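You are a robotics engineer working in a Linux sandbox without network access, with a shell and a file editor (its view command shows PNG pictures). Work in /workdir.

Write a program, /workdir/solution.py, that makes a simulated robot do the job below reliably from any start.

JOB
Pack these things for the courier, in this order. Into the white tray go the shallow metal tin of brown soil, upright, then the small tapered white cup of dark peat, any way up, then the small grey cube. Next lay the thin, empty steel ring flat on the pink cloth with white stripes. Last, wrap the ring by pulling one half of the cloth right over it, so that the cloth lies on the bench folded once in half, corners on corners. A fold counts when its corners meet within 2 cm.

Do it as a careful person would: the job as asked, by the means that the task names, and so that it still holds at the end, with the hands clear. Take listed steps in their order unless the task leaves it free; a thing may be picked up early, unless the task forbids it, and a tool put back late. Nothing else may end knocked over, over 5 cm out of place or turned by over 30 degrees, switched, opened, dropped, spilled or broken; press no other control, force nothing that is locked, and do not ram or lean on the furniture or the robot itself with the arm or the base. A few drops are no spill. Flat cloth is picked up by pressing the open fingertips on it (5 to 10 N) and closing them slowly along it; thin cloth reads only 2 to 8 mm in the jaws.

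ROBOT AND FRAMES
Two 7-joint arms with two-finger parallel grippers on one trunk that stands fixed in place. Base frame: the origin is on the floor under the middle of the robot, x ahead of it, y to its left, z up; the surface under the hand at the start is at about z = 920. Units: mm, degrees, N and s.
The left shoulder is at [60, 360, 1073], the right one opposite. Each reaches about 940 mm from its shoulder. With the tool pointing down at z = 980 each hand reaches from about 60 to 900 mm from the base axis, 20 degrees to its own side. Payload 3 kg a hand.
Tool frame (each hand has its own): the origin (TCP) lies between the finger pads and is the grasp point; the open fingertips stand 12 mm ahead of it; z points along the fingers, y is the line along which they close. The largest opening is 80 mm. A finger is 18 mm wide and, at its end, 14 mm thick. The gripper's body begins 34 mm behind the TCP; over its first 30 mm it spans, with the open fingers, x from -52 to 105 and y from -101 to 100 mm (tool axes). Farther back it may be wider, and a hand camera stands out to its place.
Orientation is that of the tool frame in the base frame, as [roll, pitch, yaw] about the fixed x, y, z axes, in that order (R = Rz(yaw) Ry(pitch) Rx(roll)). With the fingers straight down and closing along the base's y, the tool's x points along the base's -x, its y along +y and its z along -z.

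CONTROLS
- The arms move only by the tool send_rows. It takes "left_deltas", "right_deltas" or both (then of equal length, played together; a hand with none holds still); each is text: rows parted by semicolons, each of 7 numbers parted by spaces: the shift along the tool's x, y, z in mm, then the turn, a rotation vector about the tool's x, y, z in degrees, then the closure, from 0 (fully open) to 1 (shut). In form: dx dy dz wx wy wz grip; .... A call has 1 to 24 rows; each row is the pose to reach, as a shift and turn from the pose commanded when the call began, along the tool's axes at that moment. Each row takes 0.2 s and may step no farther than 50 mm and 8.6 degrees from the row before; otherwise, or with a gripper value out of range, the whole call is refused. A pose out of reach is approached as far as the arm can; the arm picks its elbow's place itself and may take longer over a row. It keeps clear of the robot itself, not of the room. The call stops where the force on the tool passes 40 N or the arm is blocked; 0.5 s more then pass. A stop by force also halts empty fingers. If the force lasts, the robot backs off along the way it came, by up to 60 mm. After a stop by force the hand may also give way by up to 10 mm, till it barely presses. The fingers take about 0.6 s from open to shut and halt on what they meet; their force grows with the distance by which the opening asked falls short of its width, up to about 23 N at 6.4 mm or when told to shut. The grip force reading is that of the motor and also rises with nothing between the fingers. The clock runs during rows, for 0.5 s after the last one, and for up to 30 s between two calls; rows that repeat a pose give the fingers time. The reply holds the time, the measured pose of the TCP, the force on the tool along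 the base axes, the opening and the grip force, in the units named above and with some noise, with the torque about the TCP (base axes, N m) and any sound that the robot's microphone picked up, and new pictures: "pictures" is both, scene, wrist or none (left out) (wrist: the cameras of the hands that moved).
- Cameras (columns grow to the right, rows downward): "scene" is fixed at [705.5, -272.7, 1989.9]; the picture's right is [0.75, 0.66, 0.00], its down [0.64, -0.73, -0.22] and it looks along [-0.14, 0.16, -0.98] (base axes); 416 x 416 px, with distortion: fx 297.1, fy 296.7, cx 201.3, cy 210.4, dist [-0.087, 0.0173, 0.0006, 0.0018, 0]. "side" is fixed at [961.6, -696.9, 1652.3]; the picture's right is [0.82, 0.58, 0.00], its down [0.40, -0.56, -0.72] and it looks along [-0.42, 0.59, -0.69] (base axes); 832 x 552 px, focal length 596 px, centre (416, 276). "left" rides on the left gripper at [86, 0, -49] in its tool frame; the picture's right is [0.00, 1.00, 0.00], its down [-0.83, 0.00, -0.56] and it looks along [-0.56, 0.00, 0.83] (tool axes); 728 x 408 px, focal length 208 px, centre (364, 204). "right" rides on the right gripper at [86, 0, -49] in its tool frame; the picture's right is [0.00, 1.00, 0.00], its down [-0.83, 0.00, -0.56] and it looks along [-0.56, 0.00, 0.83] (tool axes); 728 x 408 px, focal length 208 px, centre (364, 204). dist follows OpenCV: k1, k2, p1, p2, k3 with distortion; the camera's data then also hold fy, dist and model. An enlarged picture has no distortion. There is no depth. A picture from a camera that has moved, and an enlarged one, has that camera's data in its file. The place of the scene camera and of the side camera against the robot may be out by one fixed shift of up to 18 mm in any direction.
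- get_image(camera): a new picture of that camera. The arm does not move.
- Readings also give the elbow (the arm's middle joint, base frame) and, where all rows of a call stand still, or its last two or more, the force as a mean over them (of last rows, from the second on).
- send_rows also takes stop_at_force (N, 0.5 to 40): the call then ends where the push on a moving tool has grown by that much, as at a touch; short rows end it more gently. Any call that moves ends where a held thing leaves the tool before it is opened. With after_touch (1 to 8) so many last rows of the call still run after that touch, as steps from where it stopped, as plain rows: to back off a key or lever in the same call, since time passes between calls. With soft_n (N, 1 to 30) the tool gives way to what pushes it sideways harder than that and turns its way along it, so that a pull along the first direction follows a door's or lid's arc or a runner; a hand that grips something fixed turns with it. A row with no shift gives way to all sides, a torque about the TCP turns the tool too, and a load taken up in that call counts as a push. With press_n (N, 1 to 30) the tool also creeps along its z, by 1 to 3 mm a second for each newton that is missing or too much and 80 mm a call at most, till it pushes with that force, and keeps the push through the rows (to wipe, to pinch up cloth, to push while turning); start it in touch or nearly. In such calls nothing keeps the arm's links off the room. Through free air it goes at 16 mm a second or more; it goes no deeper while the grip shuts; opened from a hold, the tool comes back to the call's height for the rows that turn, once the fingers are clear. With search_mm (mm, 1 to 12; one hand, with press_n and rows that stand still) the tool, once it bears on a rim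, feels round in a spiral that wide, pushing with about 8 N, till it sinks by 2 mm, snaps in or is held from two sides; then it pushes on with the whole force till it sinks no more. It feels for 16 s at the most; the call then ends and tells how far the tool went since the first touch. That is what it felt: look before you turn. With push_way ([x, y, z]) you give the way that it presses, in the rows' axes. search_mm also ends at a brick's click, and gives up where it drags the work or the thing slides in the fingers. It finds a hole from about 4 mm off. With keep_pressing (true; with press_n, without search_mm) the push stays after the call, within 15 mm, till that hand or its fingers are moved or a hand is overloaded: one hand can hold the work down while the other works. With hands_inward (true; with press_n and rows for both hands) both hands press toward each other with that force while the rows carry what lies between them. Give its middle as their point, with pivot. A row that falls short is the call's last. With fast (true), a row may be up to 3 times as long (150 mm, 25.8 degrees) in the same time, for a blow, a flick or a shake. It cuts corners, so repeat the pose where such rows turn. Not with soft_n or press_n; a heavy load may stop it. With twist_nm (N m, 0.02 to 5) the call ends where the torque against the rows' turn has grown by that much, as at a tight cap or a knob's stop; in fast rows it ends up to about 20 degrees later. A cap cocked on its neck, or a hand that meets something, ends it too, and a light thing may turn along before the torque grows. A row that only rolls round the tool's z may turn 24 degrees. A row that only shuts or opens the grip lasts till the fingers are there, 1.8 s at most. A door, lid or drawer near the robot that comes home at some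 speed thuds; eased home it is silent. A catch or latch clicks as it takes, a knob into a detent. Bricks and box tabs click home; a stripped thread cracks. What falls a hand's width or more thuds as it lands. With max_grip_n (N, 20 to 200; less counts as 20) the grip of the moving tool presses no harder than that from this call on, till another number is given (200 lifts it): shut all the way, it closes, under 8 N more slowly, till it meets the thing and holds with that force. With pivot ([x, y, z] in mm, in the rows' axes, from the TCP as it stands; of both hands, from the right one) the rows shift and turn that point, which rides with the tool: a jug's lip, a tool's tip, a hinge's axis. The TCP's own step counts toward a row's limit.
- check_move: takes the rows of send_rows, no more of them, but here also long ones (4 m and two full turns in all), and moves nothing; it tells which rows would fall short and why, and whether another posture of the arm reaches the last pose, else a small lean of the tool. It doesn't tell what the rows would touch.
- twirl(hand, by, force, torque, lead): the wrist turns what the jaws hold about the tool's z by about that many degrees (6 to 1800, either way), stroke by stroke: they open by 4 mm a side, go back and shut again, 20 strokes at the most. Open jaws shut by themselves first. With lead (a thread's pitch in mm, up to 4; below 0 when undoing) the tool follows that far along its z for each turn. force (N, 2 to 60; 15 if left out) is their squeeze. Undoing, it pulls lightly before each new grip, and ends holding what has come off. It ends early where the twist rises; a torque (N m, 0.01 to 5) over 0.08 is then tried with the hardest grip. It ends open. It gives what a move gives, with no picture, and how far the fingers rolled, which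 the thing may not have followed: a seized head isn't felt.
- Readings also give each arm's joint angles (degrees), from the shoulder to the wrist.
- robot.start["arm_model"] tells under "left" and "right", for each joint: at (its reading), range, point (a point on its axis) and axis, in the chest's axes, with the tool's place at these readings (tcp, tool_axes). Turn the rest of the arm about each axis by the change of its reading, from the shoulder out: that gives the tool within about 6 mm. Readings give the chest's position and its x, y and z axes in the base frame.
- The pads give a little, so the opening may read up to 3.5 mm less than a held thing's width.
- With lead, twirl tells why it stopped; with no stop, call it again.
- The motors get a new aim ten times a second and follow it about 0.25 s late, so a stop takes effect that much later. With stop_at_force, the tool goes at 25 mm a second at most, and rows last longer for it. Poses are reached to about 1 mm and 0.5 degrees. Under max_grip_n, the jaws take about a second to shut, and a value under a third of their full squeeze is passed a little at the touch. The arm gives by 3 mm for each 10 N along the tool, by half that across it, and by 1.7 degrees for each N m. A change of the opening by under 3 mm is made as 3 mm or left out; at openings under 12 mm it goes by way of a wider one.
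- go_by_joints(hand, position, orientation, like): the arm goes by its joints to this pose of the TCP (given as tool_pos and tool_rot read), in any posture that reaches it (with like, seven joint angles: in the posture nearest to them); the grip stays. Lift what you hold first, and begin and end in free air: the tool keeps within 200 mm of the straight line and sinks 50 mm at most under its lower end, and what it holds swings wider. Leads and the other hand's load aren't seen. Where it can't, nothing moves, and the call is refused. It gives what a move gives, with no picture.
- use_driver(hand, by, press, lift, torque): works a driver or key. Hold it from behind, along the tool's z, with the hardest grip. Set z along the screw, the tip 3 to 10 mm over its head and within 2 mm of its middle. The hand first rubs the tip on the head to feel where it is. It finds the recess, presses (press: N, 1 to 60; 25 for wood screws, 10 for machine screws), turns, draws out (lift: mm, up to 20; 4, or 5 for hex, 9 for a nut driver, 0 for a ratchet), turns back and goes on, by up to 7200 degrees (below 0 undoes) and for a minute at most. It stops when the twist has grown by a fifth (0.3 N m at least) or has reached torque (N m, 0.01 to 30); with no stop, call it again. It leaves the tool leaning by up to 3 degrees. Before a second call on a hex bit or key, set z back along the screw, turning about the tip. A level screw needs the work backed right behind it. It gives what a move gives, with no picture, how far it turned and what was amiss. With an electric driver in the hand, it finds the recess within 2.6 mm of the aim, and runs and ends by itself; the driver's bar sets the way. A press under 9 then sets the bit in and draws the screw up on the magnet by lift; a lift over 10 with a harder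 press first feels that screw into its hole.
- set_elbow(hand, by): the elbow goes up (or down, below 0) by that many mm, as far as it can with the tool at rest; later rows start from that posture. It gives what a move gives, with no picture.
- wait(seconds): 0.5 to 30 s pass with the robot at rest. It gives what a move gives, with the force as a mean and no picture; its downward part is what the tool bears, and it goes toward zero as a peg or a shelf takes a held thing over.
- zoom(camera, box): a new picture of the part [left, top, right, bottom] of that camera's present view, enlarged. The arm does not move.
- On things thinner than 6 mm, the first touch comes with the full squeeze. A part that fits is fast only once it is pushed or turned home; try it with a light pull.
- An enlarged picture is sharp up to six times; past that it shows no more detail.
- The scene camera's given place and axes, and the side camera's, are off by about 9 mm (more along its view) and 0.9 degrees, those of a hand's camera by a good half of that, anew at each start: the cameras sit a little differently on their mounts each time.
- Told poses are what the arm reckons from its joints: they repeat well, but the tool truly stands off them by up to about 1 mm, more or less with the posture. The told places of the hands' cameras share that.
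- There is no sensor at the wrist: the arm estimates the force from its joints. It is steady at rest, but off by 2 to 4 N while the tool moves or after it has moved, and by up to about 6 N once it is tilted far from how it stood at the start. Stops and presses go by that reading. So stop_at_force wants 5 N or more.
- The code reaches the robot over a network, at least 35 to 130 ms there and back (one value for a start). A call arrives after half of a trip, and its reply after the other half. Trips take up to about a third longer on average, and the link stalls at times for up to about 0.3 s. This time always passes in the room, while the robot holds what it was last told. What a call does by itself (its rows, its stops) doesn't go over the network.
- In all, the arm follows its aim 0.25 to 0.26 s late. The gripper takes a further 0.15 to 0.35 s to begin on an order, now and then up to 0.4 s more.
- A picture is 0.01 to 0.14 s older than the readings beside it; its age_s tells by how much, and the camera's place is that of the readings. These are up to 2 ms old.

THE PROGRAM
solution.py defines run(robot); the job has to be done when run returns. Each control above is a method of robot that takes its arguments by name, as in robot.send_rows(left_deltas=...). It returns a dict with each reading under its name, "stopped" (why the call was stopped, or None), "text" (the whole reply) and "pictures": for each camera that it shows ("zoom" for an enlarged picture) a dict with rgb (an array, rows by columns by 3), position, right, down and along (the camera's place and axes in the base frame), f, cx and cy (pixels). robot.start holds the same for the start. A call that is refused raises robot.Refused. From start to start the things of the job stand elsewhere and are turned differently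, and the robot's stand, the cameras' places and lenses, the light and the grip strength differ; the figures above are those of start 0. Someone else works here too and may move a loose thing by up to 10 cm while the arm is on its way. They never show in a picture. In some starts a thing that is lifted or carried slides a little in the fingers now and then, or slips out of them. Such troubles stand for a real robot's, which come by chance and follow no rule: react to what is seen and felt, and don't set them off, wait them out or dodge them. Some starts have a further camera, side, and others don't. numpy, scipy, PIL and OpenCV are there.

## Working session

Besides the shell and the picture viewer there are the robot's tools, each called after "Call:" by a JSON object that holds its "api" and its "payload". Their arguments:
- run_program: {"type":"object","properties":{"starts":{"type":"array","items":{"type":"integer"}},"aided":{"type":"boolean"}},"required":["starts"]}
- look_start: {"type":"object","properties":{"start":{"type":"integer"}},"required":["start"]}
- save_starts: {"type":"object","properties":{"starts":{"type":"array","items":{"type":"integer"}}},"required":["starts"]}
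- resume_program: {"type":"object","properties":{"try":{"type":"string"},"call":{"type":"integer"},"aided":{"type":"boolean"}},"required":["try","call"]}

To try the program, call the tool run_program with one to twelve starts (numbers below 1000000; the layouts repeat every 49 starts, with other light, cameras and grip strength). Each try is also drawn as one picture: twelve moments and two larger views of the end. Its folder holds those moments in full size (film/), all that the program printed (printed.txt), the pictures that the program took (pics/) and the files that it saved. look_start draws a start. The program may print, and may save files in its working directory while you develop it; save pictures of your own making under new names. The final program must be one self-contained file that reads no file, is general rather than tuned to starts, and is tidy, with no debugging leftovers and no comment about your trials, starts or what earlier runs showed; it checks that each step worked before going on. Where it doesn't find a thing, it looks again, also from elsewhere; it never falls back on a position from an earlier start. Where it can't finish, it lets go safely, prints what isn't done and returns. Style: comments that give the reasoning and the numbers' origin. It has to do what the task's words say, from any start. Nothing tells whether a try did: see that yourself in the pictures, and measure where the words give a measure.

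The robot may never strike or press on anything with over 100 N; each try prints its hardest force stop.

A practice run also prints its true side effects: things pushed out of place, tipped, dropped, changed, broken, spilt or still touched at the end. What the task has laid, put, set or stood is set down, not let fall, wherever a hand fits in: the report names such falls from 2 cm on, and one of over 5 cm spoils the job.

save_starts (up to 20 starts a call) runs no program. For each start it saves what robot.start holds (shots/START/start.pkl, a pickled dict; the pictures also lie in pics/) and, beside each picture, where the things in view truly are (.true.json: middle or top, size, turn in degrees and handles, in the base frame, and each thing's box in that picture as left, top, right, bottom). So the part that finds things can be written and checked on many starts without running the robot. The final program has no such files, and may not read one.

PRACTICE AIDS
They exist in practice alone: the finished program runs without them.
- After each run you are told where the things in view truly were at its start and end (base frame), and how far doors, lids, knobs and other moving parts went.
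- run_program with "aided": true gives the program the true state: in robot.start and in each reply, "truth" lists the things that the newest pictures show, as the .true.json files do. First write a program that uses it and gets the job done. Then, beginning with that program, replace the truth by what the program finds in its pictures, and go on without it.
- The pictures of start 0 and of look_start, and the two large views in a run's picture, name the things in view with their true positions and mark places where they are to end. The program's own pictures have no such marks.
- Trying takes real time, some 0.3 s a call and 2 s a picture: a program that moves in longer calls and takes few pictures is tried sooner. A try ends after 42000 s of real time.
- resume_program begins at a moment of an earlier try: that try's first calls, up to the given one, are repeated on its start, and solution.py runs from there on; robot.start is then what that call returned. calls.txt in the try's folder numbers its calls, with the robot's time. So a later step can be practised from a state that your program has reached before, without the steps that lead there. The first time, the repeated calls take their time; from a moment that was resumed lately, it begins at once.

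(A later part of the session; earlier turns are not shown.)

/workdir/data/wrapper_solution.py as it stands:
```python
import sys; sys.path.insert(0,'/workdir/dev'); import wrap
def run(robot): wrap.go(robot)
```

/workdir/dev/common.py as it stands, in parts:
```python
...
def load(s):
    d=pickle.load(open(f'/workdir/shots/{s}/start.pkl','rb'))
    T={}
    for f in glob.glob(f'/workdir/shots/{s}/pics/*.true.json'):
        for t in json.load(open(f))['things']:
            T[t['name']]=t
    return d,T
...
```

Call:
{"api": "run_program", "payload": {"starts": [910,911,912,913,914,915,916,917,918,919,920,921]}}

```text
start 910: the program ran to its end; ended at 158 s after 111 calls; force stops 0; side effects: none; picture: runs/055_start910/film.png
truly, at the start (base frame, mm): wet soil tin middle [474.0, 198.0, 934.0], turned 127.0 degrees; sample tray middle [643.0, 145.0, 935.0], turned 87.0 degrees; peat crucible middle [380.0, 78.0, 940.0], turned 167.0 degrees; test mortar cube middle [374.0, 509.0, 945.0], turned 95.0 degrees; specimen ring middle [855.0, -251.0, 930.0], turned 174.0 degrees; dish cloth middle [561.0, -121.0, 921.0], its own corners [[405.0, 37.0, 921.0], [403.0, -265.0, 921.0], [707.0, -274.0, 921.0], [709.0, 29.0, 921.0]], 100% lying open; island right side top [650.0, -50.0, 920.0], turned -90.0 degrees; rubber bung middle [790.0, 240.0, 934.0], turned -90.0 degrees
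truly, at the end (base frame, mm): wet soil tin middle [610.0, 134.0, 938.0], turned 127.0 degrees; sample tray middle [643.0, 145.0, 935.0], turned 87.0 degrees; peat crucible middle [674.0, 118.0, 944.0], turned -162.0 degrees; test mortar cube middle [658.0, 192.0, 949.0], turned -12.0 degrees; specimen ring middle [591.0, -119.0, 931.0], turned 175.0 degrees; dish cloth middle [622.0, -122.0, 925.0], its own corners [[701.0, 29.0, 923.0], [690.0, -268.0, 924.0], [694.0, -272.0, 921.0], [696.0, 30.0, 921.0]], 51% lying open; island right side top [650.0, -50.0, 920.0], turned -90.0 degrees; rubber bung middle [790.0, 240.0, 934.0], turned -90.0 degrees; red clay sample bag middle [920.0, 180.0, 929.0]
truly, parts that move: core cabinet right drawer slides from 0 (shut) to 360 (open) mm: 0 at the start, 0 to 0 on the way, 0 at the end; core cabinet left drawer slides from 0 (shut) to 360 (open) mm: 0 at the start, 0 to 0 on the way, 0 at the end
Done: finding the things.
Done: the tin into the tray.
Done: the cup into the tray.
Done: the cube into the tray.
Done: the ring onto the cloth.
Done: the fold over the ring.
Done: the last look at the tray.

start 911: the program ran to its end; ended at 153 s after 105 calls; force stops 0; side effects: none; picture: runs/055_start911/film.png
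truly, at the start (base frame, mm): wet soil tin middle [364.0, 201.0, 934.0], turned 98.0 degrees; sample tray middle [621.0, 121.0, 935.0], turned 83.0 degrees; peat crucible middle [476.0, -4.0, 940.0], turned 167.0 degrees; test mortar cube middle [365.0, 381.0, 945.0], turned 65.0 degrees; specimen ring middle [861.0, -312.0, 930.0], turned -148.0 degrees; dish cloth middle [561.0, -221.0, 921.0], its own corners [[405.0, -62.0, 921.0], [403.0, -365.0, 921.0], [707.0, -373.0, 921.0], [709.0, -71.0, 921.0]], 100% lying open; island right side top [650.0, -150.0, 920.0], turned -90.0 degrees; rubber bung middle [782.0, 140.0, 934.0], turned -90.0 degrees
truly, at the end (base frame, mm): wet soil tin middle [585.0, 112.0, 938.0], turned 99.0 degrees; sample tray middle [621.0, 121.0, 935.0], turned 83.0 degrees; peat crucible middle [649.0, 91.0, 944.0], turned 167.0 degrees; test mortar cube middle [638.0, 160.0, 949.0], turned 155.0 degrees; specimen ring middle [524.0, -217.0, 931.0], turned -149.0 degrees; dish cloth middle [492.0, -220.0, 925.0], its own corners [[417.0, -63.0, 921.0], [415.0, -365.0, 921.0], [417.0, -366.0, 930.0], [426.0, -67.0, 924.0]], 51% lying open; island right side top [650.0, -150.0, 920.0], turned -90.0 degrees; rubber bung middle [782.0, 140.0, 934.0], turned -90.0 degrees; red clay sample bag middle [920.0, 80.0, 929.0]
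truly, parts that move: core cabinet left drawer slides from 0 (shut) to 360 (open) mm: 0 at the start, 0 to 0 on the way, 0 at the end; core cabinet right drawer slides from 0 (shut) to 360 (open) mm: 0 at the start, 0 to 0 on the way, 0 at the end
Done: finding the things.
Done: the tin into the tray.
Done: the cup into the tray.
Done: the cube into the tray.
Done: the ring onto the cloth.
Done: the fold over the ring.
Done: the last look at the tray.

start 912: the program ran to its end; ended at 151 s after 106 calls; force stops 0; side effects: none; picture: runs/055_start912/film.png
truly, at the start (base frame, mm): wet soil tin middle [369.0, 325.0, 934.0], turned 88.0 degrees; sample tray middle [581.0, 255.0, 935.0], turned -87.0 degrees; peat crucible middle [382.0, 199.0, 940.0], turned 175.0 degrees; test mortar cube middle [442.0, 301.0, 945.0], turned -99.0 degrees; specimen ring middle [760.0, -100.0, 930.0], turned 163.0 degrees; dish cloth middle [561.0, -71.0, 921.0], its own corners [[405.0, 88.0, 921.0], [403.0, -215.0, 921.0], [707.0, -223.0, 921.0], [709.0, 79.0, 921.0]], 100% lying open; island right side top [650.0, 0.0, 920.0], turned -90.0 degrees; rubber bung middle [740.0, 264.0, 934.0], turned -90.0 degrees
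truly, at the end (base frame, mm): wet soil tin middle [545.0, 248.0, 938.0], turned 87.0 degrees; sample tray middle [581.0, 255.0, 935.0], turned -87.0 degrees; peat crucible middle [614.0, 230.0, 944.0], turned 159.0 degrees; test mortar cube middle [600.0, 304.0, 949.0], turned -174.0 degrees; specimen ring middle [522.0, -66.0, 931.0], turned 166.0 degrees; dish cloth middle [490.0, -67.0, 925.0], its own corners [[420.0, 93.0, 921.0], [409.0, -209.0, 921.0], [418.0, -215.0, 930.0], [423.0, 83.0, 925.0]], 51% lying open; island right side top [650.0, 0.0, 920.0], turned -90.0 degrees; rubber bung middle [740.0, 264.0, 934.0], turned -90.0 degrees; red clay sample bag middle [920.0, 230.0, 929.0]
truly, parts that move: core cabinet left drawer slides from 0 (shut) to 360 (open) mm: 0 at the start, 0 to 0 on the way, 0 at the end; core cabinet right drawer slides from 0 (shut) to 360 (open) mm: 0 at the start, 0 to 0 on the way, 0 at the end
Done: finding the things.
Done: the tin into the tray.
Done: the cup into the tray.
Done: the cube into the tray.
Done: the ring onto the cloth.
Done: the fold over the ring.
Done: the last look at the tray.

start 913: the program ran to its end; ended at 154 s after 105 calls; force stops 0; side effects: none; picture: runs/055_start913/film.png
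truly, at the start (base frame, mm): wet soil tin middle [432.0, 143.0, 934.0], turned -68.0 degrees; sample tray middle [621.0, 208.0, 935.0], turned -86.0 degrees; peat crucible middle [362.0, -44.0, 940.0], turned -59.0 degrees; test mortar cube middle [391.0, 298.0, 945.0], turned -97.0 degrees; specimen ring middle [826.0, -204.0, 930.0], turned -135.0 degrees; dish cloth middle [561.0, -121.0, 921.0], its own corners [[405.0, 37.0, 921.0], [403.0, -265.0, 921.0], [707.0, -274.0, 921.0], [709.0, 29.0, 921.0]], 100% lying open; island right side top [650.0, -50.0, 920.0], turned -90.0 degrees; rubber bung middle [753.0, 240.0, 934.0], turned -90.0 degrees
truly, at the end (base frame, mm): wet soil tin middle [589.0, 194.0, 938.0], turned -38.0 degrees; sample tray middle [621.0, 208.0, 935.0], turned -86.0 degrees; peat crucible middle [656.0, 185.0, 944.0], turned -28.0 degrees; test mortar cube middle [633.0, 258.0, 949.0], turned -82.0 degrees; specimen ring middle [522.0, -116.0, 931.0], turned -136.0 degrees; dish cloth middle [491.0, -117.0, 925.0], its own corners [[417.0, 42.0, 921.0], [406.0, -261.0, 921.0], [416.0, -259.0, 927.0], [435.0, 38.0, 928.0]], 51% lying open; island right side top [650.0, -50.0, 920.0], turned -90.0 degrees; rubber bung middle [753.0, 240.0, 934.0], turned -90.0 degrees; red clay sample bag middle [920.0, 180.0, 929.0]
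truly, parts that move: core cabinet left drawer slides from 0 (shut) to 360 (open) mm: 0 at the start, 0 to 0 on the way, 0 at the end; core cabinet right drawer slides from 0 (shut) to 360 (open) mm: 0 at the start, 0 to 0 on the way, 0 at the end
Done: finding the things.
Done: the tin into the tray.
Done: the cup into the tray.
Done: the cube into the tray.
Done: the ring onto the cloth.
Done: the fold over the ring.
Done: the last look at the tray.

start 914: the program ran to its end; ended at 151 s after 105 calls; force stops 0; side effects: none; picture: runs/055_start914/film.png
truly, at the start (base frame, mm): wet soil tin middle [382.0, 339.0, 934.0], turned -52.0 degrees; sample tray middle [612.0, 204.0, 935.0], turned -100.0 degrees; peat crucible middle [399.0, 163.0, 940.0], turned 62.0 degrees; test mortar cube middle [414.0, 248.0, 945.0], turned 31.0 degrees; specimen ring middle [854.0, -156.0, 930.0], turned 78.0 degrees; dish cloth middle [561.0, -121.0, 921.0], its own corners [[405.0, 37.0, 921.0], [403.0, -265.0, 921.0], [707.0, -274.0, 921.0], [709.0, 29.0, 921.0]], 100% lying open; island right side top [650.0, -50.0, 920.0], turned -90.0 degrees; rubber bung middle [766.0, 240.0, 934.0], turned -90.0 degrees
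truly, at the end (base frame, mm): wet soil tin middle [642.0, 186.0, 938.0], turned -67.0 degrees; sample tray middle [612.0, 204.0, 935.0], turned -100.0 degrees; peat crucible middle [575.0, 185.0, 944.0], turned 138.0 degrees; test mortar cube middle [606.0, 253.0, 949.0], turned -14.0 degrees; specimen ring middle [522.0, -114.0, 931.0], turned 78.0 degrees; dish cloth middle [491.0, -117.0, 925.0], its own corners [[419.0, 43.0, 921.0], [409.0, -259.0, 921.0], [422.0, -266.0, 930.0], [425.0, 33.0, 924.0]], 51% lying open; island right side top [650.0, -50.0, 920.0], turned -90.0 degrees; rubber bung middle [766.0, 240.0, 934.0], turned -90.0 degrees; red clay sample bag middle [920.0, 180.0, 929.0]
truly, parts that move: core cabinet left drawer slides from 0 (shut) to 360 (open) mm: 0 at the start, 0 to 0 on the way, 0 at the end; core cabinet right drawer slides from 0 (shut) to 360 (open) mm: 0 at the start, 0 to 0 on the way, 0 at the end
Done: finding the things.
Done: the tin into the tray.
Done: the cup into the tray.
Done: the cube into the tray.
Done: the ring onto the cloth.
Done: the fold over the ring.
Done: the last look at the tray.

start 915: the program ran to its end; ended at 196 s after 146 calls; force stops 0; side effects: none; picture: runs/055_start915/film.png
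truly, at the start (base frame, mm): wet soil tin middle [378.0, 126.0, 934.0], turned 85.0 degrees; sample tray middle [630.0, 183.0, 935.0], turned -65.0 degrees; peat crucible middle [460.0, 229.0, 940.0], turned 135.0 degrees; test mortar cube middle [375.0, 207.0, 945.0], turned -20.0 degrees; specimen ring middle [822.0, 58.0, 930.0], turned -172.0 degrees; dish cloth middle [561.0, -121.0, 921.0], its own corners [[405.0, 37.0, 921.0], [403.0, -265.0, 921.0], [707.0, -274.0, 921.0], [709.0, 29.0, 921.0]], 100% lying open; island right side top [650.0, -50.0, 920.0], turned -90.0 degrees; rubber bung middle [777.0, 240.0, 934.0], turned -90.0 degrees
truly, at the end (base frame, mm): wet soil tin middle [604.0, 156.0, 938.0], turned 25.0 degrees; sample tray middle [630.0, 183.0, 935.0], turned -65.0 degrees; peat crucible middle [670.0, 172.0, 944.0], turned 166.0 degrees; test mortar cube middle [622.0, 232.0, 949.0], turned -62.0 degrees; specimen ring middle [526.0, -114.0, 931.0], turned -175.0 degrees; dish cloth middle [496.0, -113.0, 925.0], its own corners [[430.0, 47.0, 921.0], [413.0, -255.0, 921.0], [413.0, -254.0, 927.0], [438.0, 43.0, 925.0]], 50% lying open; island right side top [650.0, -50.0, 920.0], turned -90.0 degrees; rubber bung middle [777.0, 240.0, 934.0], turned -90.0 degrees; red clay sample bag middle [920.0, 180.0, 929.0]
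truly, parts that move: core cabinet left drawer slides from 0 (shut) to 360 (open) mm: 0 at the start, 0 to 0 on the way, 0 at the end; core cabinet right drawer slides from 0 (shut) to 360 (open) mm: 0 at the start, 0 to 0 on the way, 0 at the end
Done: finding the things.
Done: the tin into the tray.
Done: the cup into the tray.
Trying again: a move was cut short (stopped in row 7 (left hand): the held thing left the tool; the commanded pose is now the measured one).
Done: the cube into the tray.
Done: the ring onto the cloth.
Trying again: a hand lost the cloth.
Done: the fold over the ring.
Done: the last look at the tray.

start 916: the program ran to its end; ended at 170 s after 124 calls; force stops 0; side effects: none; picture: runs/055_start916/film.png
truly, at the start (base frame, mm): wet soil tin middle [330.0, 265.0, 934.0], turned -75.0 degrees; sample tray middle [535.0, 146.0, 935.0], turned -83.0 degrees; peat crucible middle [322.0, 100.0, 940.0], turned -177.0 degrees; test mortar cube middle [341.0, 503.0, 945.0], turned 84.0 degrees; specimen ring middle [732.0, 19.0, 930.0], turned 86.0 degrees; dish cloth middle [511.0, -121.0, 921.0], its own corners [[355.0, 37.0, 921.0], [353.0, -265.0, 921.0], [657.0, -274.0, 921.0], [659.0, 29.0, 921.0]], 100% lying open; island right side top [600.0, -50.0, 920.0], turned -90.0 degrees; rubber bung middle [713.0, 240.0, 934.0], turned -90.0 degrees; rubber stamp middle [930.0, -120.0, 959.0], turned 0.0 degrees
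truly, at the end (base frame, mm): wet soil tin middle [501.0, 129.0, 938.0], turned -75.0 degrees; sample tray middle [535.0, 146.0, 935.0], turned -83.0 degrees; peat crucible middle [569.0, 124.0, 944.0], turned -148.0 degrees; test mortar cube middle [552.0, 190.0, 949.0], turned 11.0 degrees; specimen ring middle [542.0, -118.0, 931.0], turned 87.0 degrees; dish cloth middle [573.0, -122.0, 925.0], its own corners [[653.0, 29.0, 923.0], [640.0, -269.0, 924.0], [644.0, -270.0, 921.0], [647.0, 30.0, 921.0]], 51% lying open; island right side top [600.0, -50.0, 920.0], turned -90.0 degrees; rubber bung middle [713.0, 240.0, 934.0], turned -90.0 degrees; red clay sample bag middle [870.0, 180.0, 929.0]
truly, parts that move: core cabinet left drawer slides from 0 (shut) to 360 (open) mm: 0 at the start, 0 to 0 on the way, 0 at the end; core cabinet right drawer slides from 0 (shut) to 360 (open) mm: 0 at the start, 0 to 0 on the way, 0 at the end
Done: finding the things.
Done: the tin into the tray.
Done: the cup into the tray.
Done: the cube into the tray.
Done: the ring onto the cloth.
Done: the fold over the ring.
Done: the last look at the tray.

start 917: the program ran to its end; ended at 148 s after 105 calls; force stops 0; side effects: none; picture: runs/055_start917/film.png
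truly, at the start (base frame, mm): wet soil tin middle [624.0, 247.0, 934.0], turned 125.0 degrees; sample tray middle [731.0, 112.0, 935.0], turned -143.0 degrees; peat crucible middle [561.0, 177.0, 940.0], turned 179.0 degrees; test mortar cube middle [724.0, 321.0, 945.0], turned 85.0 degrees; specimen ring middle [713.0, -243.0, 930.0], turned -10.0 degrees; dish cloth middle [523.0, -58.0, 921.0], its own corners [[525.0, 164.0, 921.0], [310.0, -48.0, 921.0], [519.0, -269.0, 921.0], [734.0, -57.0, 921.0]], 100% lying open; island right side top [636.0, -71.0, 920.0], turned -135.0 degrees; rubber stamp middle [820.0, -354.0, 959.0], turned -45.0 degrees
truly, at the end (base frame, mm): wet soil tin middle [742.0, 79.0, 938.0], turned 65.0 degrees; sample tray middle [731.0, 112.0, 935.0], turned -143.0 degrees; peat crucible middle [690.0, 123.0, 944.0], turned 165.0 degrees; test mortar cube middle [762.0, 153.0, 949.0], turned 131.0 degrees; specimen ring middle [500.0, -29.0, 931.0], turned -11.0 degrees; dish cloth middle [475.0, -8.0, 925.0], its own corners [[533.0, 155.0, 921.0], [318.0, -58.0, 921.0], [318.0, -55.0, 927.0], [537.0, 147.0, 924.0]], 51% lying open; island right side top [636.0, -71.0, 920.0], turned -135.0 degrees; rubber bung middle [887.0, 52.0, 934.0], turned -135.0 degrees
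truly, parts that move: core cabinet left drawer slides from 0 (shut) to 360 (open) mm: 0 at the start, 0 to 0 on the way, 0 at the end; core cabinet right drawer slides from 0 (shut) to 360 (open) mm: 0 at the start, 0 to 0 on the way, 0 at the end
Done: finding the things.
Done: the tin into the tray.
Done: the cup into the tray.
Done: the cube into the tray.
Done: the ring onto the cloth.
Done: the fold over the ring.
Done: the last look at the tray.

start 918: the program ran to its end; ended at 144 s after 107 calls; force stops 0; side effects: none; picture: runs/055_start918/film.png
truly, at the start (base frame, mm): wet soil tin middle [372.0, 377.0, 934.0], turned -27.0 degrees; sample tray middle [633.0, 230.0, 935.0], turned -90.0 degrees; peat crucible middle [406.0, 175.0, 940.0], turned -89.0 degrees; test mortar cube middle [486.0, 175.0, 945.0], turned 165.0 degrees; specimen ring middle [873.0, -50.0, 930.0], turned -71.0 degrees; dish cloth middle [561.0, -71.0, 921.0], its own corners [[405.0, 87.0, 921.0], [403.0, -215.0, 921.0], [707.0, -224.0, 921.0], [709.0, 79.0, 921.0]], 100% lying open; island right side top [650.0, 0.0, 920.0], turned -90.0 degrees; rubber bung middle [793.0, 290.0, 934.0], turned -90.0 degrees
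truly, at the end (base frame, mm): wet soil tin middle [598.0, 218.0, 938.0], turned -42.0 degrees; sample tray middle [633.0, 230.0, 935.0], turned -90.0 degrees; peat crucible middle [662.0, 207.0, 944.0], turned -90.0 degrees; test mortar cube middle [644.0, 280.0, 949.0], turned 90.0 degrees; specimen ring middle [526.0, -67.0, 931.0], turned -65.0 degrees; dish cloth middle [491.0, -69.0, 925.0], its own corners [[419.0, 88.0, 921.0], [416.0, -215.0, 921.0], [413.0, -214.0, 927.0], [425.0, 84.0, 924.0]], 50% lying open; island right side top [650.0, 0.0, 920.0], turned -90.0 degrees; rubber bung middle [793.0, 290.0, 934.0], turned -90.0 degrees; red clay sample bag middle [920.0, 230.0, 929.0]
truly, parts that move: core cabinet left drawer slides from 0 (shut) to 360 (open) mm: 0 at the start, 0 to 0 on the way, 0 at the end; core cabinet right drawer slides from 0 (shut) to 360 (open) mm: 0 at the start, 0 to 0 on the way, 0 at the end
Done: finding the things.
Done: the tin into the tray.
Done: the cup into the tray.
Done: the cube into the tray.
Done: the ring onto the cloth.
Done: the fold over the ring.
Done: the last look at the tray.

start 919: the program ran to its end; ended at 140 s after 105 calls; force stops 0; side effects: none; picture: runs/055_start919/film.png
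truly, at the start (base frame, mm): wet soil tin middle [443.0, 220.0, 934.0], turned -90.0 degrees; sample tray middle [613.0, 180.0, 935.0], turned -90.0 degrees; peat crucible middle [410.0, 146.0, 940.0], turned 121.0 degrees; test mortar cube middle [471.0, 290.0, 945.0], turned -90.0 degrees; specimen ring middle [860.0, -58.0, 930.0], turned -88.0 degrees; dish cloth middle [561.0, -121.0, 921.0], its own corners [[405.0, 38.0, 921.0], [403.0, -265.0, 921.0], [707.0, -273.0, 921.0], [709.0, 29.0, 921.0]], 100% lying open; island right side top [650.0, -50.0, 920.0], turned -90.0 degrees; rubber bung middle [773.0, 240.0, 934.0], turned -90.0 degrees; rubber stamp middle [980.0, -120.0, 959.0], turned 0.0 degrees
truly, at the end (base frame, mm): wet soil tin middle [580.0, 168.0, 938.0], turned -15.0 degrees; sample tray middle [613.0, 180.0, 935.0], turned -90.0 degrees; peat crucible middle [645.0, 155.0, 944.0], turned 151.0 degrees; test mortar cube middle [626.0, 228.0, 949.0], turned -88.0 degrees; specimen ring middle [524.0, -117.0, 931.0], turned -87.0 degrees; dish cloth middle [491.0, -119.0, 925.0], its own corners [[419.0, 38.0, 921.0], [416.0, -265.0, 921.0], [412.0, -264.0, 927.0], [426.0, 34.0, 924.0]], 51% lying open; island right side top [650.0, -50.0, 920.0], turned -90.0 degrees; rubber bung middle [773.0, 240.0, 934.0], turned -90.0 degrees; red clay sample bag middle [920.0, 180.0, 929.0]
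truly, parts that move: core cabinet left drawer slides from 0 (shut) to 360 (open) mm: 0 at the start, 0 to 0 on the way, 0 at the end; core cabinet right drawer slides from 0 (shut) to 360 (open) mm: 0 at the start, 0 to 0 on the way, 0 at the end
Done: finding the things.
Done: the tin into the tray.
Done: the cup into the tray.
Done: the cube into the tray.
Done: the ring onto the cloth.
Done: the fold over the ring.
Done: the last look at the tray.

start 920: the program ran to its end; ended at 335 s after 243 calls; force stops 0; side effects: none; picture: runs/055_start920/film.png
truly, at the start (base frame, mm): wet soil tin middle [527.0, 152.0, 934.0], turned -54.0 degrees; sample tray middle [779.0, 41.0, 935.0], turned -135.0 degrees; peat crucible middle [684.0, 166.0, 940.0], turned 95.0 degrees; test mortar cube middle [668.0, 278.0, 945.0], turned 4.0 degrees; specimen ring middle [621.0, -339.0, 930.0], turned 99.0 degrees; dish cloth middle [523.0, -129.0, 921.0], its own corners [[525.0, 93.0, 921.0], [310.0, -119.0, 921.0], [519.0, -340.0, 921.0], [734.0, -127.0, 921.0]], 100% lying open; island right side top [636.0, -141.0, 920.0], turned -135.0 degrees; rubber stamp middle [820.0, -424.0, 959.0], turned -45.0 degrees
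truly, at the end (base frame, mm): wet soil tin middle [805.0, 82.0, 938.0], turned -73.0 degrees; sample tray middle [779.0, 41.0, 935.0], turned -135.0 degrees; peat crucible middle [785.0, -1.0, 944.0], turned -69.0 degrees; test mortar cube middle [733.0, 39.0, 949.0], turned -10.0 degrees; specimen ring middle [499.0, -148.0, 931.0], turned 100.0 degrees; dish cloth middle [479.0, -171.0, 925.0], its own corners [[318.0, -110.0, 927.0], [319.0, -112.0, 921.0], [528.0, -329.0, 921.0], [528.0, -323.0, 924.0]], 51% lying open; island right side top [636.0, -141.0, 920.0], turned -135.0 degrees; rubber bung middle [935.0, -30.0, 934.0], turned -135.0 degrees
Done: finding the things.
Done: the tin into the tray.
Done: the cup into the tray.
Trying again: the place for the cube is not clear.
Trying again: the place for the cube is not clear.
Done: the cube into the tray.
Done: the ring onto the cloth.
Done: the fold over the ring.
Done: the last look at the tray.

start 921: the program ran to its end; ended at 154 s after 107 calls; force stops 0; side effects: none; picture: runs/055_start921/film.png
truly, at the start (base frame, mm): wet soil tin middle [469.0, 110.0, 934.0], turned -46.0 degrees; sample tray middle [656.0, 144.0, 935.0], turned 2.0 degrees; peat crucible middle [416.0, -156.0, 940.0], turned 75.0 degrees; test mortar cube middle [492.0, 202.0, 945.0], turned 3.0 degrees; specimen ring middle [826.0, -34.0, 930.0], turned 66.0 degrees; dish cloth middle [611.0, -171.0, 921.0], its own corners [[455.0, -13.0, 921.0], [453.0, -315.0, 921.0], [757.0, -324.0, 921.0], [759.0, -21.0, 921.0]], 100% lying open; island right side top [700.0, -100.0, 920.0], turned -90.0 degrees; rubber bung middle [817.0, 190.0, 934.0], turned -90.0 degrees
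truly, at the end (base frame, mm): wet soil tin middle [644.0, 108.0, 938.0], turned -166.0 degrees; sample tray middle [656.0, 144.0, 935.0], turned 2.0 degrees; peat crucible middle [629.0, 175.0, 944.0], turned 134.0 degrees; test mortar cube middle [704.0, 158.0, 949.0], turned 3.0 degrees; specimen ring middle [574.0, -167.0, 931.0], turned 66.0 degrees; dish cloth middle [540.0, -170.0, 925.0], its own corners [[468.0, -12.0, 921.0], [466.0, -315.0, 921.0], [462.0, -314.0, 929.0], [473.0, -17.0, 925.0]], 51% lying open; island right side top [700.0, -100.0, 920.0], turned -90.0 degrees; rubber bung middle [817.0, 190.0, 934.0], turned -90.0 degrees; red clay sample bag middle [970.0, 130.0, 929.0]
truly, parts that move: core cabinet left drawer slides from 0 (shut) to 360 (open) mm: 0 at the start, 0 to 0 on the way, 0 at the end; core cabinet right drawer slides from 0 (shut) to 360 (open) mm: 0 at the start, 0 to 0 on the way, 0 at the end
Done: finding the things.
Done: the tin into the tray.
Done: the cup into the tray.
Done: the cube into the tray.
Done: the ring onto the cloth.
Done: the fold over the ring.
Done: the last look at the tray.
```

```bash
cd /workdir; for s in 912 913 914 919; do tail -26 runs/055_start$s/calls.txt | head -20 | awk '{printf "%s:%s:%s ", $1,$2,substr($4,1,4)}'; echo; done; python - <<'E'
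from PIL import Image
import glob
W=Image.new('RGB',(1456,1632))
for j,s in enumerate((913,919)):
    d='runs/055_start%d/pics/'%s
    L=sorted(glob.glob(d+'*_left.png')); R=sorted(glob.glob(d+'*_right.png'))
    print(L[-5:],R[-4:])
    for k,(a,b) in enumerate(((L[-4],R[-3]),(L[-3],R[-2]))):
        W.paste(Image.open(a).convert('RGB'),(0,408*(2*j+k))); W.paste(Image.open(b).convert('RGB'),(728,408*(2*j+k)))
W.save('view/a913.png')
E
```

```text
81:122.2:chec 82:126.1:send 83:126.2:get_ 84:126.3:get_ 85:126.4:zoom 86:127.9:send 87:129.5:send 88:132.7:send 89:135.1:send 90:135.1:get_ 91:135.2:get_ 92:135.3:zoom 93:137.7:send 94:139.5:send 95:141.5:send 96:142.8:send 97:144.2:send 98:145.8:send 99:147.2:send 100:147.3:get_ 
80:118.0:chec 81:122.2:send 82:122.3:get_ 83:122.5:get_ 84:122.7:zoom 85:124.3:send 86:126.0:send 87:133.5:send 88:135.9:send 89:136.1:get_ 90:136.3:get_ 91:136.5:zoom 92:139.0:send 93:141.2:send 94:143.3:send 95:144.8:send 96:146.3:send 97:147.9:send 98:149.4:send 99:149.6:get_ 
80:115.8:chec 81:120.2:send 82:120.2:get_ 83:120.3:get_ 84:120.4:zoom 85:121.9:send 86:123.5:send 87:132.4:send 88:134.8:send 89:134.8:get_ 90:134.9:get_ 91:135.0:zoom 92:137.4:send 93:139.6:send 94:141.5:send 95:142.9:send 96:144.2:send 97:145.8:send 98:147.1:send 99:147.2:get_ 
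80:111.1:chec 81:115.1:send 82:115.1:get_ 83:115.2:get_ 84:115.3:zoom 85:116.7:send 86:118.3:send 87:122.2:send 88:124.5:send 89:124.6:get_ 90:124.7:get_ 91:124.7:zoom 92:127.1:send 93:129.1:send 94:131.0:send 95:132.3:send 96:133.7:send 97:135.2:send 98:136.6:send 99:136.6:get_ 
['runs/055_start913/pics/073_left.png', 'runs/055_start913/pics/099_left.png', 'runs/055_start913/pics/107_left.png', 'runs/055_start913/pics/119_left.png', 'runs/055_start913/pics/124_left.png'] ['runs/055_start913/pics/094_right.png', 'runs/055_start913/pics/100_right.png', 'runs/055_start913/pics/108_right.png', 'runs/055_start913/pics/120_right.png']
['runs/055_start919/pics/073_left.png', 'runs/055_start919/pics/099_left.png', 'runs/055_start919/pics/107_left.png', 'runs/055_start919/pics/119_left.png', 'runs/055_start919/pics/124_left.png'] ['runs/055_start919/pics/094_right.png', 'runs/055_start919/pics/100_right.png', 'runs/055_start919/pics/108_right.png', 'runs/055_start919/pics/120_right.png']
```

View /workdir/view/a913.png

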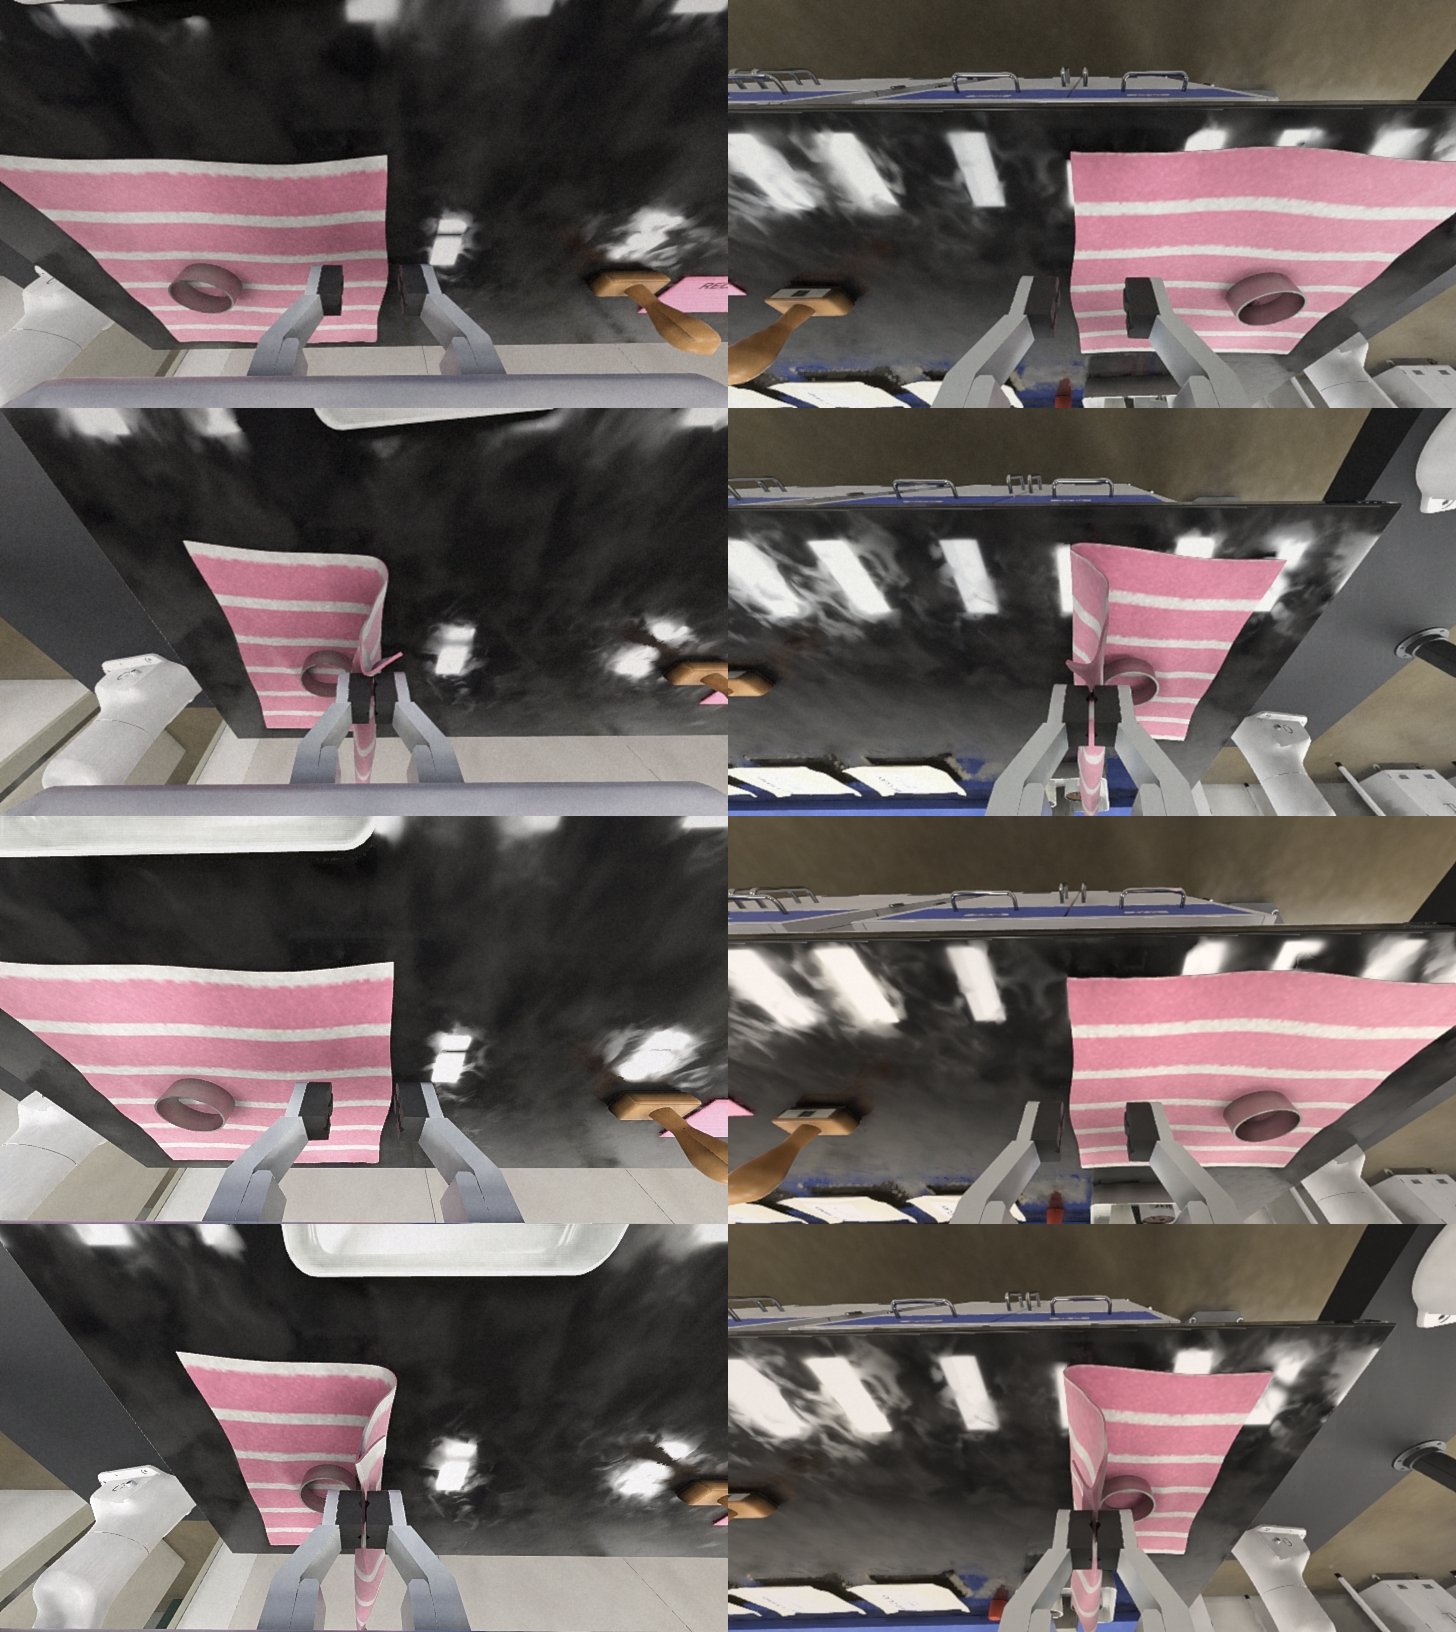

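View /workdir/runs/055_start920/film.png

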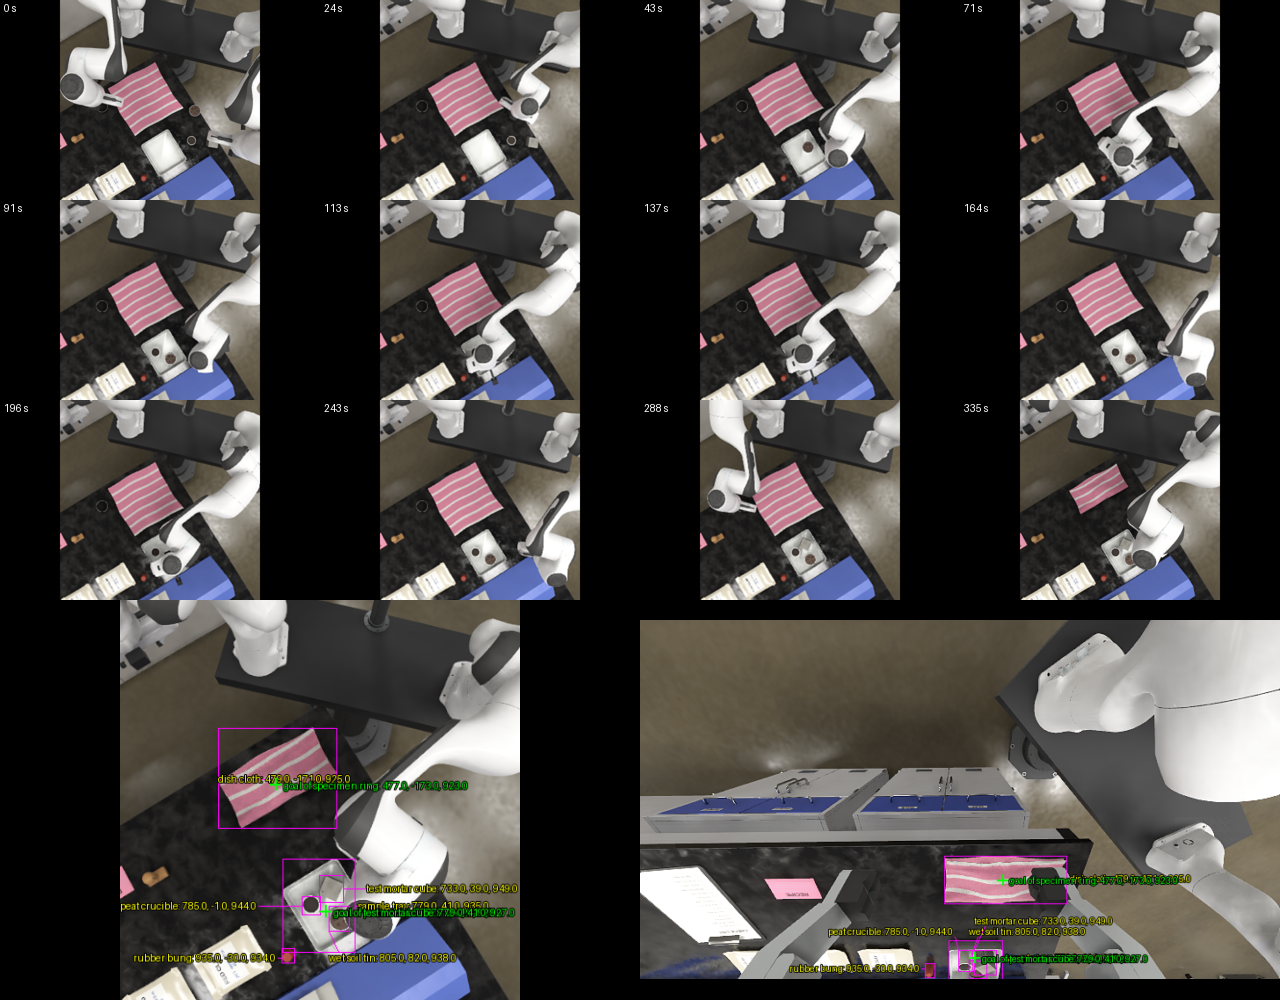

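```bash
cd /workdir; sed -n 44,135p runs/055_start920/calls.txt | awk '{printf "%s:%s:%s ", $1,$2,substr($4,1,4)}'; echo; python - <<'E'
from PIL import Image
import glob,json
d='runs/055_start920/pics/'
L=sorted(glob.glob(d+'*_left.png'))
for f in L[7:22]:
    j=json.load(open(f[:-3]+'json')); print(f[-12:],j.get('position'),[round(x,2) for x in j.get('along')])
W=Image.new('RGB',(1456,1224))
for i,f in enumerate(L[10:16]): W.paste(Image.open(f).convert('RGB'),(728*(i%2),408*(i//2)))
W.save('view/a920.png')
E
```

```text
44:67.5:zoom 45:71.3:chec 46:74.9:send 47:78.5:send 48:78.9:chec 49:78.9:get_ 50:79.0:zoom 51:80.4:get_ 52:83.7:send 53:85.3:send 54:87.1:send 55:87.7:chec 56:91.1:send 57:94.4:send 58:94.5:get_ 59:94.6:zoom 60:97.8:send 61:99.0:send 62:99.4:chec 63:102.0:send 64:102.1:get_ 65:102.2:zoom 66:105.2:send 67:106.4:send 68:107.0:chec 69:109.6:send 70:109.7:get_ 71:109.8:zoom 72:112.9:send 73:114.1:send 74:114.7:chec 75:117.2:send 76:117.3:get_ 77:117.4:zoom 78:120.6:send 79:121.7:send 80:122.5:chec 81:125.9:send 82:125.9:get_ 83:126.0:zoom 84:129.2:send 85:130.3:send 86:131.0:chec 87:133.6:send 88:133.6:get_ 89:133.7:zoom 90:136.8:send 91:137.9:send 92:138.7:send 93:139.1:chec 94:142.4:send 95:145.8:send 96:148.4:send 97:149.7:send 98:151.4:send 99:151.5:chec 100:153.3:send 101:153.4:get_ 102:153.5:zoom 103:157.8:chec 104:159.6:send 105:159.9:chec 106:160.0:get_ 107:160.1:zoom 108:161.3:get_ 109:163.8:chec 110:165.2:send 111:165.6:chec 112:165.6:get_ 113:165.7:zoom 114:170.1:send 115:171.4:send 116:173.2:send 117:173.8:chec 118:177.1:send 119:180.5:send 120:180.6:get_ 121:180.7:zoom 122:183.7:send 123:184.8:send 124:185.2:chec 125:186.2:send 126:186.3:get_ 127:186.4:zoom 128:189.1:send 129:190.3:send 130:190.9:chec 131:192.6:send 132:192.7:get_ 133:192.8:zoom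 134:195.7:send 135:196.9:send 
046_left.png [852.8, -32.8, 1059.2] [-0.37, 0.17, -0.91]
052_left.png [852.4, -32.5, 1076.9] [-0.38, 0.18, -0.91]
060_left.png [606.3, 274.8, 1090.3] [0.24, 0.01, -0.97]
062_left.png [606.3, 274.8, 1090.3] [0.24, 0.01, -0.97]
071_left.png [868.0, 109.1, 1075.3] [-0.2, -0.14, -0.97]
078_left.png [870.3, 109.4, 1074.7] [-0.2, -0.14, -0.97]
085_left.png [871.6, 108.5, 1074.1] [-0.21, -0.13, -0.97]
092_left.png [870.4, 109.3, 1075.4] [-0.21, -0.13, -0.97]
099_left.png [870.7, 109.0, 1075.2] [-0.21, -0.13, -0.97]
106_left.png [871.5, 108.9, 1075.4] [-0.21, -0.13, -0.97]
121_left.png [598.8, 289.6, 1230.7] [0.16, -0.03, -0.99]
127_left.png [604.3, 276.0, 1090.0] [0.24, 0.02, -0.97]
129_left.png [604.4, 275.9, 1090.0] [0.24, 0.02, -0.97]
134_left.png [592.9, 273.9, 1077.6] [0.41, 0.04, -0.91]
143_left.png [866.3, 129.7, 1062.1] [-0.34, -0.24, -0.91]
```

View /workdir/view/a920.png

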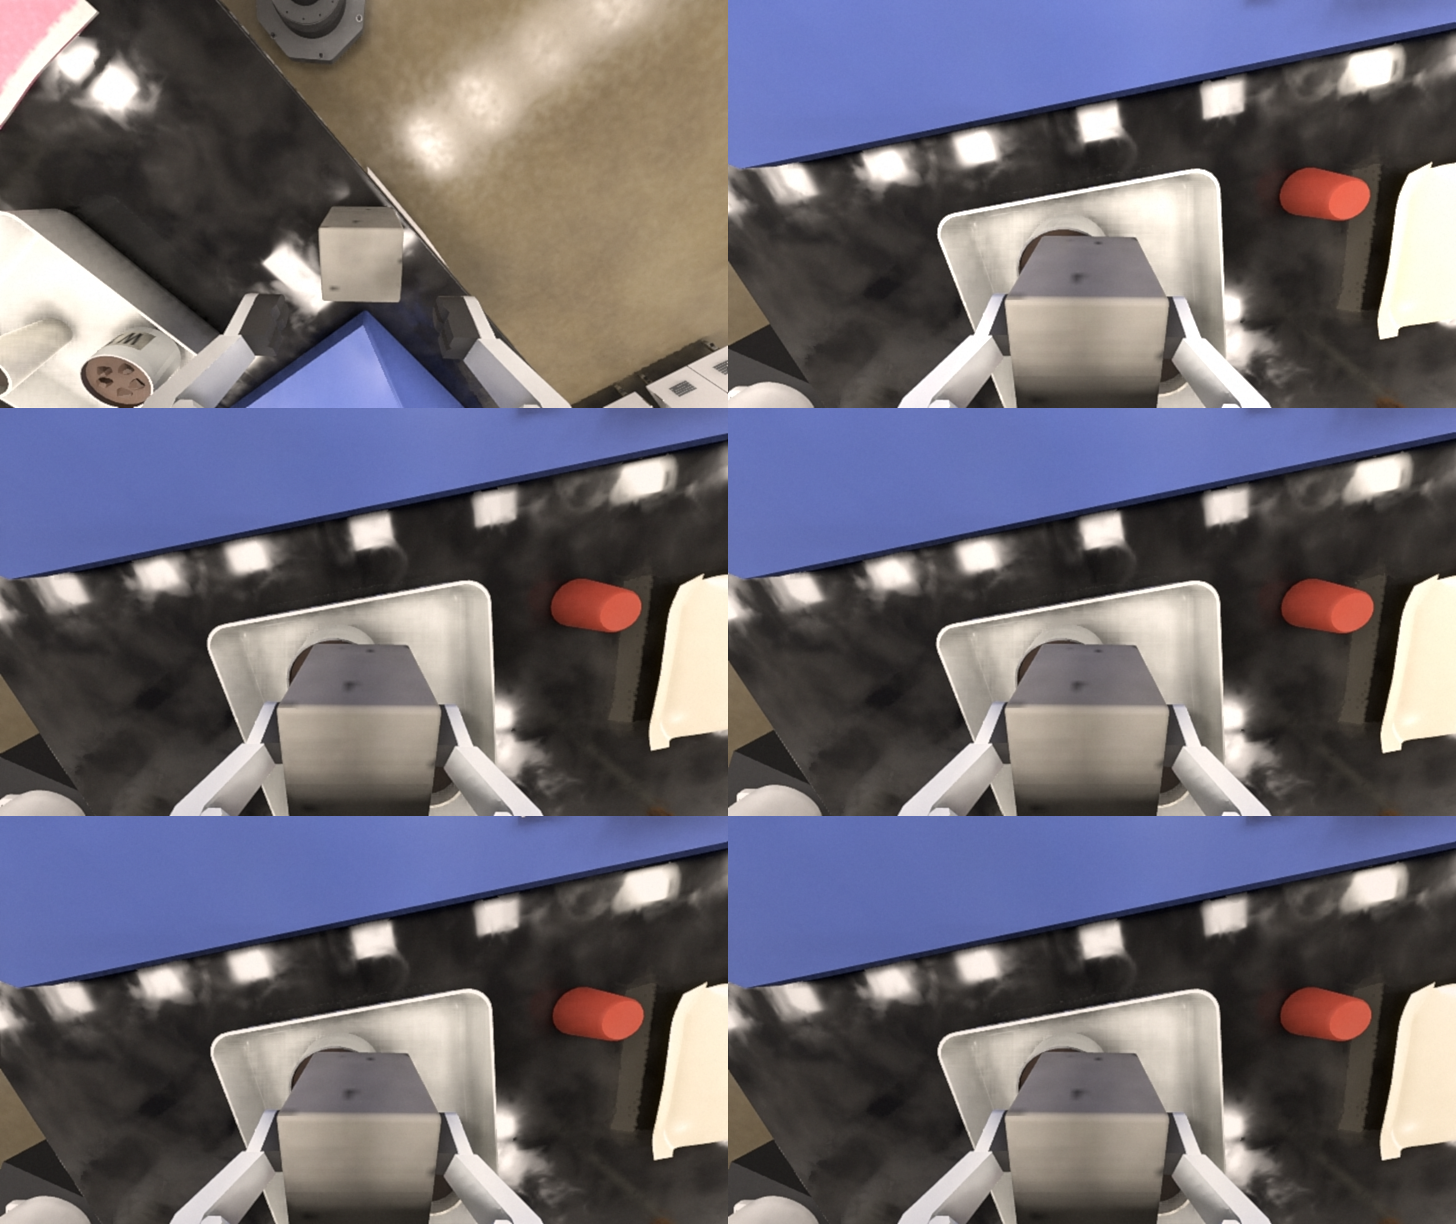

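```bash
cd /workdir; cp data/wrapper_solution.py solution.py; cd dev; python wrap.py
```

```text
frozen
```

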